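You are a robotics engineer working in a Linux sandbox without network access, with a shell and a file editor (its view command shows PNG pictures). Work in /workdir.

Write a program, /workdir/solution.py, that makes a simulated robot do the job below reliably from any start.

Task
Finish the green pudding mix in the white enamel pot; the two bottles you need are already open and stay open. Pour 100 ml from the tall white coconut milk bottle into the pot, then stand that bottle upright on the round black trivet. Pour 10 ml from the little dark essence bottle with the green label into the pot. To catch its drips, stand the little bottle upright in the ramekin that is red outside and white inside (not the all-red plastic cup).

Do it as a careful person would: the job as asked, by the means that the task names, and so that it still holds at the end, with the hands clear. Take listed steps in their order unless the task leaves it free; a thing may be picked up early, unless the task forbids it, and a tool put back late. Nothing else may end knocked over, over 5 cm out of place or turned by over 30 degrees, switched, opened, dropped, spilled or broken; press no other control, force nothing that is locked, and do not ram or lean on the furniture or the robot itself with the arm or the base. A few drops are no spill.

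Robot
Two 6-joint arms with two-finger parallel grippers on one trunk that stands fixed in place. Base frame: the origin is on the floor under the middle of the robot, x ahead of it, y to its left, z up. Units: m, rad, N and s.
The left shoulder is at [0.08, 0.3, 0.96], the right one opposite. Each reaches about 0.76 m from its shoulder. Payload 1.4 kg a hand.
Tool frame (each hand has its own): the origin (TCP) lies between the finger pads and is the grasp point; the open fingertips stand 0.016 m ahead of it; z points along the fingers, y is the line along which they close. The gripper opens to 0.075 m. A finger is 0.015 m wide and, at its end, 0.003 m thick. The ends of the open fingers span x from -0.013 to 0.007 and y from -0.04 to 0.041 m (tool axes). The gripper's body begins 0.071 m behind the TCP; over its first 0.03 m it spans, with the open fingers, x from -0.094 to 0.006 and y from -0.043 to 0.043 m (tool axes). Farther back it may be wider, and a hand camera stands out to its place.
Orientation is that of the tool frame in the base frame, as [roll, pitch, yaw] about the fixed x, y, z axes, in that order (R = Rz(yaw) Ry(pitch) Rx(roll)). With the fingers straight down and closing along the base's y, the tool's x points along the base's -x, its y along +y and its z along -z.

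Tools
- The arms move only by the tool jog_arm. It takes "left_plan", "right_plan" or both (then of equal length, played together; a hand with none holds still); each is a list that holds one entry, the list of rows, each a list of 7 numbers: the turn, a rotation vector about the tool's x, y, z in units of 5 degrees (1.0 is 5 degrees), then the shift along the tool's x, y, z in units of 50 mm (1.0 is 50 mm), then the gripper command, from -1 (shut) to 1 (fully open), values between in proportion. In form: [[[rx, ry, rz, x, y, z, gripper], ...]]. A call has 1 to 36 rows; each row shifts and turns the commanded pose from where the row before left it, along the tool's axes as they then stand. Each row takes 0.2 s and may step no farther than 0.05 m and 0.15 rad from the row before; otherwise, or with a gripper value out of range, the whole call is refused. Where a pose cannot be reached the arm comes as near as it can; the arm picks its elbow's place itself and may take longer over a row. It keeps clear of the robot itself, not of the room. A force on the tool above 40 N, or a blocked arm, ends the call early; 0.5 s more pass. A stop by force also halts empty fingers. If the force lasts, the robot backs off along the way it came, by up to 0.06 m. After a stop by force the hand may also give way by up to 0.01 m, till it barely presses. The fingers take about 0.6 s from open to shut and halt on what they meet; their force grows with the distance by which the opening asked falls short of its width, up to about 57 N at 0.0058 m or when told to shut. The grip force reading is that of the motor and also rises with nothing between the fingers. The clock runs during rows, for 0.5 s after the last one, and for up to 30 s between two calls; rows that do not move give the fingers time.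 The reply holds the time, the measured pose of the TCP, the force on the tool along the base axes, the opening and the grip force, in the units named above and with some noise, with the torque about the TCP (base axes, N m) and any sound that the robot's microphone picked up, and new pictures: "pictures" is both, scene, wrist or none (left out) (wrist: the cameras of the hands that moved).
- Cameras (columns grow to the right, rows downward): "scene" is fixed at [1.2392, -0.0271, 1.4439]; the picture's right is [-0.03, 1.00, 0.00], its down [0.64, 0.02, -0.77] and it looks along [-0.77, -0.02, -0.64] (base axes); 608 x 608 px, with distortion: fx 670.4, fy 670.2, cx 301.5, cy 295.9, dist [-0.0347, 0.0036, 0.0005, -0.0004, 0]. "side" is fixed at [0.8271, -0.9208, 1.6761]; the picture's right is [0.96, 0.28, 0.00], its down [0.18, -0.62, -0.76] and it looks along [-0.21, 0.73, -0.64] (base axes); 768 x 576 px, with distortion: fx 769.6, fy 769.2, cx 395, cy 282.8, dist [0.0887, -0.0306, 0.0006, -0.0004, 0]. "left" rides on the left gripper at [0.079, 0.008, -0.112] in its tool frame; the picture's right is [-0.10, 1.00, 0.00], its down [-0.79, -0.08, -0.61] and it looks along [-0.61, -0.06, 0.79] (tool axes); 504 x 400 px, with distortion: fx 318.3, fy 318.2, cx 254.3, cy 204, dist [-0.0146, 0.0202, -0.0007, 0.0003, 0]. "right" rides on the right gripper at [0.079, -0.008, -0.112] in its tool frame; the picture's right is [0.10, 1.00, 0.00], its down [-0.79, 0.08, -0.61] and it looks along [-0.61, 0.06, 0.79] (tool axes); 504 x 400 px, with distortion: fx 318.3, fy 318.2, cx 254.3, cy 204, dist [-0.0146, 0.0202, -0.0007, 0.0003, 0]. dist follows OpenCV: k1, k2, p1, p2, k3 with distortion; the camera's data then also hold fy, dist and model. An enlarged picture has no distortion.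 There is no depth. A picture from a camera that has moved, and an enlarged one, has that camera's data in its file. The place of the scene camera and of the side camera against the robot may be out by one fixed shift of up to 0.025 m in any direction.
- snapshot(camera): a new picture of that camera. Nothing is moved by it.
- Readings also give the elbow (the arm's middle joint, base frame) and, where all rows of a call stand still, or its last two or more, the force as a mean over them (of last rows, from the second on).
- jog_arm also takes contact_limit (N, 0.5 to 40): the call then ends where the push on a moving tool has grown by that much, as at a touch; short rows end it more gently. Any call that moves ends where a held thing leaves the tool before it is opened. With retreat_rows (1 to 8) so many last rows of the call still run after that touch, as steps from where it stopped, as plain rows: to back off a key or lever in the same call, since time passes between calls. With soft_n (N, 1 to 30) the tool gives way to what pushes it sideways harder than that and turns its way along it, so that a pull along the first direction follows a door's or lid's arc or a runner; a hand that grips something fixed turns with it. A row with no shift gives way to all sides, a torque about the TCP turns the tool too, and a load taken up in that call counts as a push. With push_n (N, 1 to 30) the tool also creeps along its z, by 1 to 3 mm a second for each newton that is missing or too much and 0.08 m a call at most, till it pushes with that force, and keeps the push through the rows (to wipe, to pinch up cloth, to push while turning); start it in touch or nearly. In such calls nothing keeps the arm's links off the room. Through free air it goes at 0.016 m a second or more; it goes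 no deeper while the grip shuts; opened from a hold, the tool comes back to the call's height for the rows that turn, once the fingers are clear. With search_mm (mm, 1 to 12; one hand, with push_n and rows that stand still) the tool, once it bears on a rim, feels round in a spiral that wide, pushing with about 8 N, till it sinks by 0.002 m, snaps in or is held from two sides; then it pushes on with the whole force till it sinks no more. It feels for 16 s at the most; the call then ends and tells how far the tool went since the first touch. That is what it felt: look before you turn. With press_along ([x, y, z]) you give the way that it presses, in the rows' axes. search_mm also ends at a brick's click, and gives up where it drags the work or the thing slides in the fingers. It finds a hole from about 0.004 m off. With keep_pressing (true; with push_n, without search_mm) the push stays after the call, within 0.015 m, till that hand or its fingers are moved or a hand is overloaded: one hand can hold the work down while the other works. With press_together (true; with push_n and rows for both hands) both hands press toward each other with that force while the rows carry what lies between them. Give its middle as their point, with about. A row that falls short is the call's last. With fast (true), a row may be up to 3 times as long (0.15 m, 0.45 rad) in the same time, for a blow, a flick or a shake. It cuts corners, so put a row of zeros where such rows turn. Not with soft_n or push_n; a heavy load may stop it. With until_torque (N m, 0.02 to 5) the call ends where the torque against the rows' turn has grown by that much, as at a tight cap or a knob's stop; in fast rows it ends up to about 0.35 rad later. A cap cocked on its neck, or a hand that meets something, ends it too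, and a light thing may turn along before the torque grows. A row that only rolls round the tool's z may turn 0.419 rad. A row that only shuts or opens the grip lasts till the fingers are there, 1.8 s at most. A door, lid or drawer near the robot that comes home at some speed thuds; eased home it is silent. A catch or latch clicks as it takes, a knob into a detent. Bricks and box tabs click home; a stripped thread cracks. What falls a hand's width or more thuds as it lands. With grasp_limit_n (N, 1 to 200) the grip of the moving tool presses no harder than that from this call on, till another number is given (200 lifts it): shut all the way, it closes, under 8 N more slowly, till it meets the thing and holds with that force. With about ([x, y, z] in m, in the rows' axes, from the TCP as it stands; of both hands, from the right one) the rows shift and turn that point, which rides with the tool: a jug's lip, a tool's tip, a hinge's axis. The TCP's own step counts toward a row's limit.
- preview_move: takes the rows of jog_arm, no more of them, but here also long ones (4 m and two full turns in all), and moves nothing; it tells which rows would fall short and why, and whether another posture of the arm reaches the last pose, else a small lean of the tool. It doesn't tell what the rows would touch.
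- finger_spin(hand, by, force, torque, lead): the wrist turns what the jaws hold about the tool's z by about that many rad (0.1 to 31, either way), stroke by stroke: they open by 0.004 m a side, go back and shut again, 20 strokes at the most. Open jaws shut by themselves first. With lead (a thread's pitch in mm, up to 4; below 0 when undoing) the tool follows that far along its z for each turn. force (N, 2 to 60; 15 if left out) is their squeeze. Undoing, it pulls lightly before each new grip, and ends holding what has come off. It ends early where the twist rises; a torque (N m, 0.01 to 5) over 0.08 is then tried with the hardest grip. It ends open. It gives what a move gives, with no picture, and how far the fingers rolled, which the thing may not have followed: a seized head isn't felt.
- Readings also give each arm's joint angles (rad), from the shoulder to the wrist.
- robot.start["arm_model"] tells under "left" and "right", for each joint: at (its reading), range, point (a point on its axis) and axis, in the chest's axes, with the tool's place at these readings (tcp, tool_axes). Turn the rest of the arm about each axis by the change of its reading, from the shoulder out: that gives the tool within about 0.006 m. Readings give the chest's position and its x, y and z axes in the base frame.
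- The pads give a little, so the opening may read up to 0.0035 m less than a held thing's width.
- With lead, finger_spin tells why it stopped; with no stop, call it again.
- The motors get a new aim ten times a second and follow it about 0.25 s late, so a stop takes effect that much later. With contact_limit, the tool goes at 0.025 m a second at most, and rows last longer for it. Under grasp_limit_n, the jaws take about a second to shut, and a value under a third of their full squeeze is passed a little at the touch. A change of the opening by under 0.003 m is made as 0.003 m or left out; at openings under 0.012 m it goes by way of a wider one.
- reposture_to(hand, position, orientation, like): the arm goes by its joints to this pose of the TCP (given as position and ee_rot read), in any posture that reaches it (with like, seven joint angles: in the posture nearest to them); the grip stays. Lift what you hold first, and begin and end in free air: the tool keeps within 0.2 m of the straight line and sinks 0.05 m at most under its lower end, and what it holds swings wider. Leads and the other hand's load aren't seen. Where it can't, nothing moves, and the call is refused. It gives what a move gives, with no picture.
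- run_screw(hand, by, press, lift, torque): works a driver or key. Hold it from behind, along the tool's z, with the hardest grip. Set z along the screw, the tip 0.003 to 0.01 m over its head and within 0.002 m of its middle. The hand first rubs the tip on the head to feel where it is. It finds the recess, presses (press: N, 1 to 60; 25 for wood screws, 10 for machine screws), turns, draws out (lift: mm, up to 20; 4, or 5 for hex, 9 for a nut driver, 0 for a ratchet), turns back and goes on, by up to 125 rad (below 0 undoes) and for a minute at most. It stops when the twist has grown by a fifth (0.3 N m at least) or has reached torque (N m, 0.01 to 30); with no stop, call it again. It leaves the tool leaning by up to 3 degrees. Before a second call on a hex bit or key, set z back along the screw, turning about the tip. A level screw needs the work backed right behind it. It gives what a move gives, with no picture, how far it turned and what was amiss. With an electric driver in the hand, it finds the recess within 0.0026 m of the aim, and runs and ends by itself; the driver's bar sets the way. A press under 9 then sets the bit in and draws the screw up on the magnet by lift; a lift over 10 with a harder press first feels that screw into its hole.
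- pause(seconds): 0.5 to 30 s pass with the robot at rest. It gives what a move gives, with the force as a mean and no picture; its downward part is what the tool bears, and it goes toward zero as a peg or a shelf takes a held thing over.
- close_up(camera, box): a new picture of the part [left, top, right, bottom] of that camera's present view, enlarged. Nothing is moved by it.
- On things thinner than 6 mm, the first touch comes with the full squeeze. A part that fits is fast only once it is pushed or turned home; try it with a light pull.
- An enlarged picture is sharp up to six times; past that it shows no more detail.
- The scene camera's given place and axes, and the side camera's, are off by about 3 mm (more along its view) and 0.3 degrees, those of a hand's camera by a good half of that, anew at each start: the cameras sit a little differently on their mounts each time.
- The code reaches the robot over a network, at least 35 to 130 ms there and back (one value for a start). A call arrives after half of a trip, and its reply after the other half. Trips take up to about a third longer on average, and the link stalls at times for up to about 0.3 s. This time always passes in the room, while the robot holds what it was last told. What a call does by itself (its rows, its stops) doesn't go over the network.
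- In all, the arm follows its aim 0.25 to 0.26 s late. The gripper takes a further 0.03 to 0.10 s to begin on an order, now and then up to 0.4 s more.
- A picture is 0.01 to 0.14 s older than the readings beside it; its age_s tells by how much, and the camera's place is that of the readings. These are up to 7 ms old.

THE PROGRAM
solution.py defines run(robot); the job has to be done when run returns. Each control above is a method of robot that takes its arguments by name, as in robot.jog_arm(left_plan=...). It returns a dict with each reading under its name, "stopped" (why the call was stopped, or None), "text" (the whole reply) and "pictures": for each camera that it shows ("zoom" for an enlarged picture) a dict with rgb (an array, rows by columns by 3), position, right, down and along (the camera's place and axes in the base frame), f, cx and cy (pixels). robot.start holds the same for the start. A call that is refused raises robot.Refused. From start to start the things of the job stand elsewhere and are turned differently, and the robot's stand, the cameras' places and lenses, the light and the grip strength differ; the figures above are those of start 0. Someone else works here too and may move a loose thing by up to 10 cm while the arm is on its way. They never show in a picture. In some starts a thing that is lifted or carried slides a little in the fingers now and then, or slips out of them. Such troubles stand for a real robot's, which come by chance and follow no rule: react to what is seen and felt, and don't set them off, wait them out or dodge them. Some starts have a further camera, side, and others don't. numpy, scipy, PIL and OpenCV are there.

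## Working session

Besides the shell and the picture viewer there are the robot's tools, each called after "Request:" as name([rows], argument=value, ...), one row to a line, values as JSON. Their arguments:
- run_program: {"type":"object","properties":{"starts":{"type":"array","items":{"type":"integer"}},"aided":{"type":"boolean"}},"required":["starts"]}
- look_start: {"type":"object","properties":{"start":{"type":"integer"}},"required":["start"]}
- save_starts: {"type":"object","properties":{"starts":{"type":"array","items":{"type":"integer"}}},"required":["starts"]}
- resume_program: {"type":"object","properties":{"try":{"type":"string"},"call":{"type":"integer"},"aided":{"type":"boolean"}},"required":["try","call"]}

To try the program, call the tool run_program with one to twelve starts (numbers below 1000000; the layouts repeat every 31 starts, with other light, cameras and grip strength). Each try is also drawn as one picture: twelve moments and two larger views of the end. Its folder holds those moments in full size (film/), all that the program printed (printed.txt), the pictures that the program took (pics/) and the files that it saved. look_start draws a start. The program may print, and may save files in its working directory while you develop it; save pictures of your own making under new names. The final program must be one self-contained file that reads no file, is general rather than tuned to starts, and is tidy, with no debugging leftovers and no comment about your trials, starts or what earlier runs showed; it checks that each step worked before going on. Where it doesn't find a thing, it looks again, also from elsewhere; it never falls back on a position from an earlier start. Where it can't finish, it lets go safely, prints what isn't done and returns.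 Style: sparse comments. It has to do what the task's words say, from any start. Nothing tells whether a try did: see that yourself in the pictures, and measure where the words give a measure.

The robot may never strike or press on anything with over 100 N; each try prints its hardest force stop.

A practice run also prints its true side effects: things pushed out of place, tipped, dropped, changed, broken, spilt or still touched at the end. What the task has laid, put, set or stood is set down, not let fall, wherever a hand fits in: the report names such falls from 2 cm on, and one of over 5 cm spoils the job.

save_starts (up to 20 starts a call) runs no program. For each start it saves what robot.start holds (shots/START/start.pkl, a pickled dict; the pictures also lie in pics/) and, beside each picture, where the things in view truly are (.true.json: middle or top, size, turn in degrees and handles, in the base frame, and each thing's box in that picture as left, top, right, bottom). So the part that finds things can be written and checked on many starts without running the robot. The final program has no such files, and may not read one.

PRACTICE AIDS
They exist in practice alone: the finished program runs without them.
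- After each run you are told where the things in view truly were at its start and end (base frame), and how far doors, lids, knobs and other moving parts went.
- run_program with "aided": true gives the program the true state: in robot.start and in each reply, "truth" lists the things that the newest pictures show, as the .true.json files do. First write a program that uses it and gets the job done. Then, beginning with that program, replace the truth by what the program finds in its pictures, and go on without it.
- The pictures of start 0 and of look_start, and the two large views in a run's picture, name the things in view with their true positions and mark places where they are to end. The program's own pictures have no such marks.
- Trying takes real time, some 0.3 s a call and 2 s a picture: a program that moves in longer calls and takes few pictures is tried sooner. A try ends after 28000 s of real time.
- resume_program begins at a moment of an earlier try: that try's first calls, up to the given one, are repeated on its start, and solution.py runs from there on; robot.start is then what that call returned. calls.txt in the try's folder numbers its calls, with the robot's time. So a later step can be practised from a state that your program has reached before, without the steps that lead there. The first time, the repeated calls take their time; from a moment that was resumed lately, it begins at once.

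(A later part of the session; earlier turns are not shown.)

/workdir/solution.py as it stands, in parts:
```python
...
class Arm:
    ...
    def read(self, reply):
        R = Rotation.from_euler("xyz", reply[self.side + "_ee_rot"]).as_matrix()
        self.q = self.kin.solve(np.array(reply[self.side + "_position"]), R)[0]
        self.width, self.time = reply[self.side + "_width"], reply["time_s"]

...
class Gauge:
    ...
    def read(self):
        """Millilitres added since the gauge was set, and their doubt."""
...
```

```bash
cd /workdir && cat src/g_job.py
```

```text
class Sightings:
    """A standing thing as one hand's camera sees it from several poses; these also show how the hand is truly turned."""

    def __init__(self, arm, shape, foot):
        self.arm, self.shape, self.foot, self.seen = arm, shape, foot, []
        self.mark = 0.9 * shape.height
        self.expected = foot[2] + self.mark

    def look(self, span, rise):
        arm, shape = self.arm, self.shape
        view = arm.look()
        # White edges fade against the wall, so from near by that bottle's width doesn't tell its distance.
        ranging = not (self.seen and shape is MILK)
        spread = 0.03 if ranging else 0.0005, 0.03, 0.02, 0.02 if self.seen else 0.08
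        hits = shape.search(view, self.foot, (span * ranging, span, rise), spread)
        if not hits or hits[0][0] < 0.2:
            return False
        _, foot, axis = hits[0]
        p, R = arm.pose()
        mark = foot + axis * self.mark
        ray, far = unit(mark - view.eye), norm(mark - view.eye)
        across = unit(np.cross(ray, axis))
        frame = np.array([across, np.cross(ray, across), ray])
        weights = 1 / (0.001 + far * np.array([0.006, 0.008, 0.04 if ranging else 1]))
        self.seen.append((p, arm.kin.pose(arm.q)[1], (mark - p) @ R, axis @ R, weights[:, None] * frame, frame))
        x = optimize.least_squares(self.misfit, np.r_[turn_of(arm.bias), mark], loss="soft_l1", x_scale=0.01).x
        arm.bias = turn(x[:3])
        mark = p + arm.pose()[1] @ self.seen[-1][2]
        self.foot = mark + ray * ((x[3:] - mark) @ ray) - UP * self.mark
        return True

    def misfit(self, x):
        bias, mark = turn(x[:3]), x[3:]
        errors = [x[:3] / 0.05, [(mark[2] - self.expected) / 0.012]]
        for p, R, point, axis, weighted, frame in self.seen:
            errors += [weighted @ (p + R @ bias @ point - mark), frame @ (R @ bias @ axis - UP) / [0.015, 0.06, 0.06]]
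        return np.concatenate(errors)


class Cook:
    def __init__(self, robot):
        self.arms = [Arm(robot, "left"), Arm(robot, "right")]
        self.room = Room(robot, self.arms)
        self.doses = {step.bottle: Dose(step) for step in STEPS}
        self.standing = {step.bottle: False for step in STEPS}

    def travel(self, arm, q, tolerance=1.0):
        skip = [arm.grip.shape] if arm.grip else []
        arm.follow(plan_travel(self.room, arm, q, skip)[1:])
        arm.settle(q, tolerance)

    def park(self, arm):
        heading = np.sign(arm.kin.base[1]) * rad(40)
        p = arm.kin.base + 0.29 * level(heading) + 0.09 * UP
        if norm(arm.pose()[0] - p) > 0.04:
            self.travel(arm, arm.solve(p, tool_axes(heading, arm.grip.dip if arm.grip else rad(45)))[0])

    def survey(self):
        for arm in self.arms:
            self.park(arm)
        self.locate(POT)
        self.room.level_cameras()
        self.room.update()

    def locate(self, shape):
        """Where a thing stands now. If it doesn't show, the arms get out of the way, and then look themselves."""
        room = self.room
        if not room.update([shape]):
            for arm in self.arms:
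                self.park(arm)
            if not room.update([shape]):
                room.places.pop(shape, None)
                if not room.update([shape]) and not any(self.scan(arm, shape) for arm in self.arms if not arm.grip):
                    raise Trouble("the %s is nowhere to be seen" % shape.name)
        return room.places[shape]

    def scan(self, arm, shape):
        """Looks over the table with a hand's camera."""
        room = self.room
        for out, dip in ((0.36, 58), (0.32, 85)):
            for heading in -np.sign(arm.kin.base[1]) * rad([15, 55]):
                self.travel(arm, arm.solve(arm.kin.base + out * level(heading) + 0.07 * UP, tool_axes(heading, rad(dip)))[0])
                hits = shape.search(arm.look(), room.MIDDLE, (0.45, 0.45, 0), (0.05, 0.05, 0.04, 0.05))
                for score, foot, _ in hits[:1]:
                    sightings = Sightings(arm, shape, np.r_[foot[:2], TABLE])
                    if score > shape.sure and room.vacant(shape, foot) and sightings.look(0.07, 0.04):
                        room.places[shape] = np.r_[sightings.foot[:2], TABLE]
                        self.park(arm)
                        return True
        self.park(arm)
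        return False

    def choose(self, step, arms):
        """The arm and the grip that suit taking, pouring and leaving the bottle best, or None if none will do."""
        options = []
        for arm in arms:
            for grip in step.grips:
                cost = np.abs(np.subtract(grip[1:], step.grips[0][1:])) @ [1, 10, 40] + 2 * plan_pick(self.room, arm, grip, step)[1]
                cost += plan_place(self.room, arm, grip, self.room.places[step.holder] + UP * step.floor, step.holder)[1]
                if cost < 6:
                    options.append((cost + plan_pour(self.room, arm, grip, step.mass)[1], arm, grip))
        return min(options, key=lambda option: option[0])[1:] if options else None

    def pick(self, step):
        room = self.room
        self.standing[step.bottle] = False
        for _ in range(6):
            for shape in (step.holder, step.bottle):
                self.locate(shape)
            room.refine(step.bottle)
            for _ in range(4):
                choice = self.choose(step, self.arms)
                if choice:
                    break
                # The fixed cameras may show things farther off than they are; the hand's look will tell.
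                room.align(step.bottle, room.places[step.bottle] - [0.01, 0, 0])
            else:
                raise Trouble("no arm can get at the %s" % step.bottle.name)
            arm, grip = choice
            for other in self.arms:
                if other is not arm:
                    self.park(other)
            if self.grasp(arm, grip, step):
                self.lift(arm, pace=0.3, mass=step.mass)
                arm.weigh()
                return
        raise Trouble("the %s could not be grasped" % step.bottle.name)

    def grasp(self, arm, grip, step):
        """Closes in on the bottle, looking again at each stage, and shuts the fingers on it."""
        room, bottle = self.room, step.bottle
        planned, heading = room.places[bottle], plan_pick(room, arm, grip, step)[0]
        self.travel(arm, arm.solve(*grip.pose(planned, heading, *step.looks[0]))[0])
        in_sight = bottle in room.update()
        if norm(room.places[bottle] - planned) > 0.015:
            return False
        sightings = Sightings(arm, bottle, planned)
        if not sightings.look(0.06, 0.03):
            room.mistakes.setdefault(bottle, []).append((room.places.pop(bottle), 0.03))
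            return False
        if not in_sight and norm((sightings.foot - planned)[:2]) > 0.03:
            room.places[bottle] = np.r_[sightings.foot[:2], planned[2]]
        room.align(bottle, sightings.foot)
        choice = self.choose(step, [arm])
        if not choice:
            return False
        grip, came_by = choice[1], heading
        heading = plan_pick(room, arm, grip, step)[0]
        if abs(heading - came_by) > rad(20):
            self.travel(arm, arm.solve(*grip.pose(sightings.foot, heading, *step.looks[0]))[0])
        for tries, look in enumerate(step.looks[1:] + 2 * step.looks[-1:]):
            p, R = grip.pose(sightings.foot, heading, *look)
            if tries >= len(step.looks) - 1 and abs((p - arm.pose()[0]) @ R[:, 1]) < 0.002:
                break
            arm.line(p, R, 0.003, pace=0.7)
            if not sightings.look(0.012, 0.012):
                self.back_off(arm)
                return False
        room.align(bottle, sightings.foot)
        arm.line(*grip.pose(sightings.foot, heading), 0.004, pace=0.4)
        if arm.grip_on(bottle, sightings.foot).margin() > -0.003:
            arm.set_opening(0.0)
        if abs(arm.width + 0.002 - 2 * bottle.radius) > 0.005:
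            arm.set_opening(arm.OPEN)
            self.back_off(arm)
            return False
        grip = arm.grip_on(bottle, sightings.foot)
        arm.label = Label(arm.look(in_tool_frame=True), grip)
        arm.grip, arm.droop = grip, sightings.foot[2] - planned[2]
        return True

    def lift(self, arm, **how):
        p = arm.pose()[0]
        arm.line(p + 0.085 * (UP - 0.25 * level(bearing(p - arm.kin.base))), **how)
        arm.check_grip()

    def back_off(self, arm):
        p, R = arm.pose()
        arm.line(p - 0.045 * R[:, 2], pace=0.4)
        arm.line(p - 0.08 * R[:, 2] + 0.025 * UP)

    def pour(self, arm, dose, heed):
        """Brings the bottle over the pot and pours for as long as all is in order."""
        room, pot = self.room, self.locate(POT)
        rest, cost = plan_pour(room, arm, arm.grip, arm.mass, heed)
        if cost > 2.4 + heed:
            raise Trouble("the pot is out of reach")
        self.travel(arm, rest, 0.012)
        self.roll_to(arm, REST_TILT + rad(6))
        self.roll_to(arm, REST_TILT, free=False)
        arm.check_grip()
        if not room.update([POT]) or norm(room.places[POT] - pot) > 0.01:
            return
        dose.begin(Gauge(room))
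        mass = arm.mass
        for _ in range(60):
            if dose.done() or not dose.gauge or arm.loose():
                return
            dose.running = True
            self.roll_to(arm, dose.tilt(), pace=0.7, wait=dose.HOLD, mass=max(0, mass - (dose.poured - dose.before) / 1000))
            self.end_go(arm, dose)
        raise Trouble("no more runs out of the %s" % dose.step.bottle.name)

    def end_go(self, arm, dose):
        """Rolls the bottle back, lets the mix settle and books what has run out."""
        tipped, tilt = arm.q, arm.tilt()
        self.roll_to(arm, REST_TILT, wait=2.4, free=False)
        arm.check_grip()
        dose.book(min(tilt, arm.tilt(tipped)))

    def roll_to(self, arm, tilt, **how):
        """Rolls the wrist alone until the bottle has this tilt."""
        path = arm.q + np.outer(np.sign(arm.q[5]) * np.linspace(0.3, 2.05, 50) - arm.q[5], np.eye(6)[5])
        q = arm.goal.copy()
        q[5] = np.interp(tilt, np.maximum.accumulate(arm.tilt(path)), path[:, 5])
        arm.follow(q, **how)

    def place(self, arm, step):
        """Stands the bottle at its holder, unless that has moved by the time the hand is over it."""
        room = self.room
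        self.locate(step.holder)
        foot = room.refine(step.holder) + UP * step.floor
        heading = self.hover(arm, foot, step.holder)
        room.update([step.holder])
        if norm((room.places[step.holder] - foot)[:2]) < 0.008 and self.set_down(arm, foot, heading, step.leeway):
            self.standing[step.bottle] = Sightings(arm, step.top, room.places[step.bottle] + UP * arm.droop).look(0.02, 0.015)
            self.park(arm)

    def put_back(self, arm):
        foot = self.room.places[arm.grip.shape]
        self.set_down(arm, foot, self.hover(arm, foot), 0.04)

    def hover(self, arm, foot, holder=None):
        heading, cost = plan_place(self.room, arm, arm.grip, foot, holder)
        if cost > 3:
            raise Trouble("the place for the %s is out of reach" % arm.grip.shape.name)
        self.travel(arm, arm.solve(*arm.grip.pose(foot, heading, up=0.06 + max(arm.droop, 0)))[0], 0.004)
        return heading

    def set_down(self, arm, foot, heading, leeway):
        """Lowers the bottle till it stands and lets go; comes up again if it meets something too soon, or nothing."""
        bottle, mass, floor = arm.grip.shape, arm.mass, foot + UP * arm.droop

        def lower(up, **how):
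            arm.line(*arm.grip.pose(floor, heading, up=up), free=False, **how)
            return arm.held()[0][2] - floor[2]

        arm.check_grip()
        lower(0.015, pace=0.5)
        arm.check_grip()
        for up in np.arange(-0.002, -0.04, -0.007):
            high = lower(up, pace=0.12, mass=0.0)
            if high > up + 0.006:
                break
        if not up + 0.006 < high < leeway:
            lower(0.07, pace=0.5, mass=mass)
            return False
        lower(high - 0.002, pace=0.5)
        self.room.places[bottle] = np.r_[arm.held()[0][:2], foot[2]]
        arm.grip = None
        arm.set_opening(min(arm.OPEN, 1.3 * 2 * bottle.radius))
        self.back_off(arm)
        arm.opening = arm.OPEN
        return True

    def stands(self, step):
        """Whether the bottle stands at its holder; where the fixed cameras don't make it out, the hand's last look counts."""
        room = self.room
        seen = step.bottle in room.update([step.holder, step.bottle])
        if seen or not self.standing[step.bottle]:
            foot = room.places[step.bottle] if seen else self.locate(step.bottle)
            off = norm((foot - room.places[step.holder])[:2])
            self.standing[step.bottle] = off < step.holder.radius - 0.8 * step.bottle.radius
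        return self.standing[step.bottle]

    def recover(self, arm, dose):
        if not arm.grip:
            arm.set_opening(arm.OPEN)
            self.back_off(arm)
            return
        if dose.running:
            self.end_go(arm, dose)
        self.lift(arm, pace=0.5)

    def do(self, step):
        """Takes whichever move is due, by what is in the hands and what has been poured, till the step is done."""
        dose, upset, heed, regrips = self.doses[step.bottle], None, 0.6, 0
        for _ in range(20):
            arm = next((arm for arm in self.arms if arm.grip), None)
            try:
                if upset:
                    self.recover(upset.arm, dose)
                elif not arm:
                    if dose.done() and self.stands(step):
                        return
                    self.pick(step)
                elif dose.done():
                    self.place(arm, step)
                elif arm.loose():
                    arm.label.first, regrips = arm.grip, regrips + 1
                    if regrips < 3 and plan_place(self.room, arm, arm.grip, self.room.places[step.bottle])[1] < 2:
                        self.put_back(arm)
                else:
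                    self.pour(arm, dose, heed)
                    heed = 2.0
                upset = None
            except Upset as error:
                upset = error
        raise Trouble(upset or "the step with the %s does not come to an end" % step.bottle.name)

    def let_go(self):
        """Stands a bottle that is still in a hand back where it came from, and clears the hands away."""
        for arm in self.arms:
            if arm.grip:
                self.put_back(arm)
            self.park(arm)

    def report(self):
        for step in STEPS:
            dose, name = self.doses[step.bottle], step.bottle.name
            amount = "%.1f of %d ml poured from the %s" % (dose.poured, step.millilitres, name)
            if abs(dose.poured - step.millilitres) > 0.1 * step.millilitres:
                print("Not done: about", amount)
            else:
                print("Not sure: about" if dose.guessed or dose.running else "Measured:", amount)
            if not self.standing[step.bottle]:
                print("Not done: the %s is not seen standing at the %s" % (name, step.holder.name))


def run(robot):
    cook = Cook(robot)
    try:
        cook.survey()
        # The second round checks that all still holds, and mends what doesn't.
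        for step in STEPS + STEPS:
            cook.do(step)
    except (Trouble, robot.Refused) as trouble:
        print("Stopped:", trouble)
        try:
            cook.let_go()
        except (Trouble, robot.Refused) as trouble:
            print("Could not clear the hands:", trouble)
    cook.report()
```

```bash
cd /workdir && cat dev/build.sh && dev/build.sh && wc solution.py && python -m pyflakes solution.py 2>&1 | head; python - <<'E'
import ast,re,collections
s=open('solution.py').read()
t=ast.parse(s)
print('max line',max(len(l) for l in s.splitlines()), sum(len(l)>130 for l in s.splitlines()), sum(len(l)>120 for l in s.splitlines()))
names=collections.Counter(re.findall(r'[A-Za-z_]\w*',s))
print('once:',[n.name for n in ast.walk(t) if isinstance(n,(ast.FunctionDef,ast.ClassDef)) and names[n.name]<2])
print('attrs once:',sorted({n.attr for n in ast.walk(t) if isinstance(n,ast.Attribute) and isinstance(n.ctx,ast.Store) and names[n.attr]<2}))
print('vars once:',sorted({n.id for n in ast.walk(t) if isinstance(n,ast.Name) and isinstance(n.ctx,ast.Store) and names[n.id]<2}))
print([l.strip() for l in s.splitlines() if '#' in l])
print('truth' in s, 'open(' in s)
E
head -12 solution.py
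```

```text
#!/bin/bash
cd /workdir; cat src/[a-z]_*.py > solution.py; [ "$1" = dev ] && cat dev/wrap.py >> solution.py; [ -n "$2" ] && cat $2 >> solution.py; python -c "import ast;ast.parse(open('solution.py').read())"; wc -l solution.py
1344 solution.py
 1344  8287 67453 solution.py
python3.13: No module named pyflakes
max line 137 4 36
once: []
attrs once: []
vars once: []
['LEAST_BEND = 0.255  # a straighter elbow wobbles', '# Balls (x, y, z, radius) that fill the hand; those of a finger count y from its pad.', "self.bias = np.eye(3)  # turn from the tool's axes as read to the true ones", 'self.droop = 0.0  # how much lower the hand truly is than read', '# The robot now aims at where it stopped, and has since sunk under its load.', '# Ease off till friction helps to bear the load, or the robot takes its sag for a blocked arm.', 'BEAM = np.array([0.17, 0.42, 0.86])  # front, end and top of the beam that bears the arms', 'GLARE = 0.00035  # how far the bright wall seems to reach into the mix, for each unit of log contrast', "# White edges fade against the wall, so from near by that bottle's width doesn't tell its distance.", "# The fixed cameras may show things farther off than they are; the hand's look will tell.", "# The second round checks that all still holds, and mends what doesn't."]
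False False
from collections import namedtuple

import cv2
import numpy as np
from scipy import ndimage, optimize
from scipy.spatial.transform import Rotation

UP = np.array([0.0, 0.0, 1.0])
TABLE = 0.76
rad = np.radians
norm = np.linalg.norm
```

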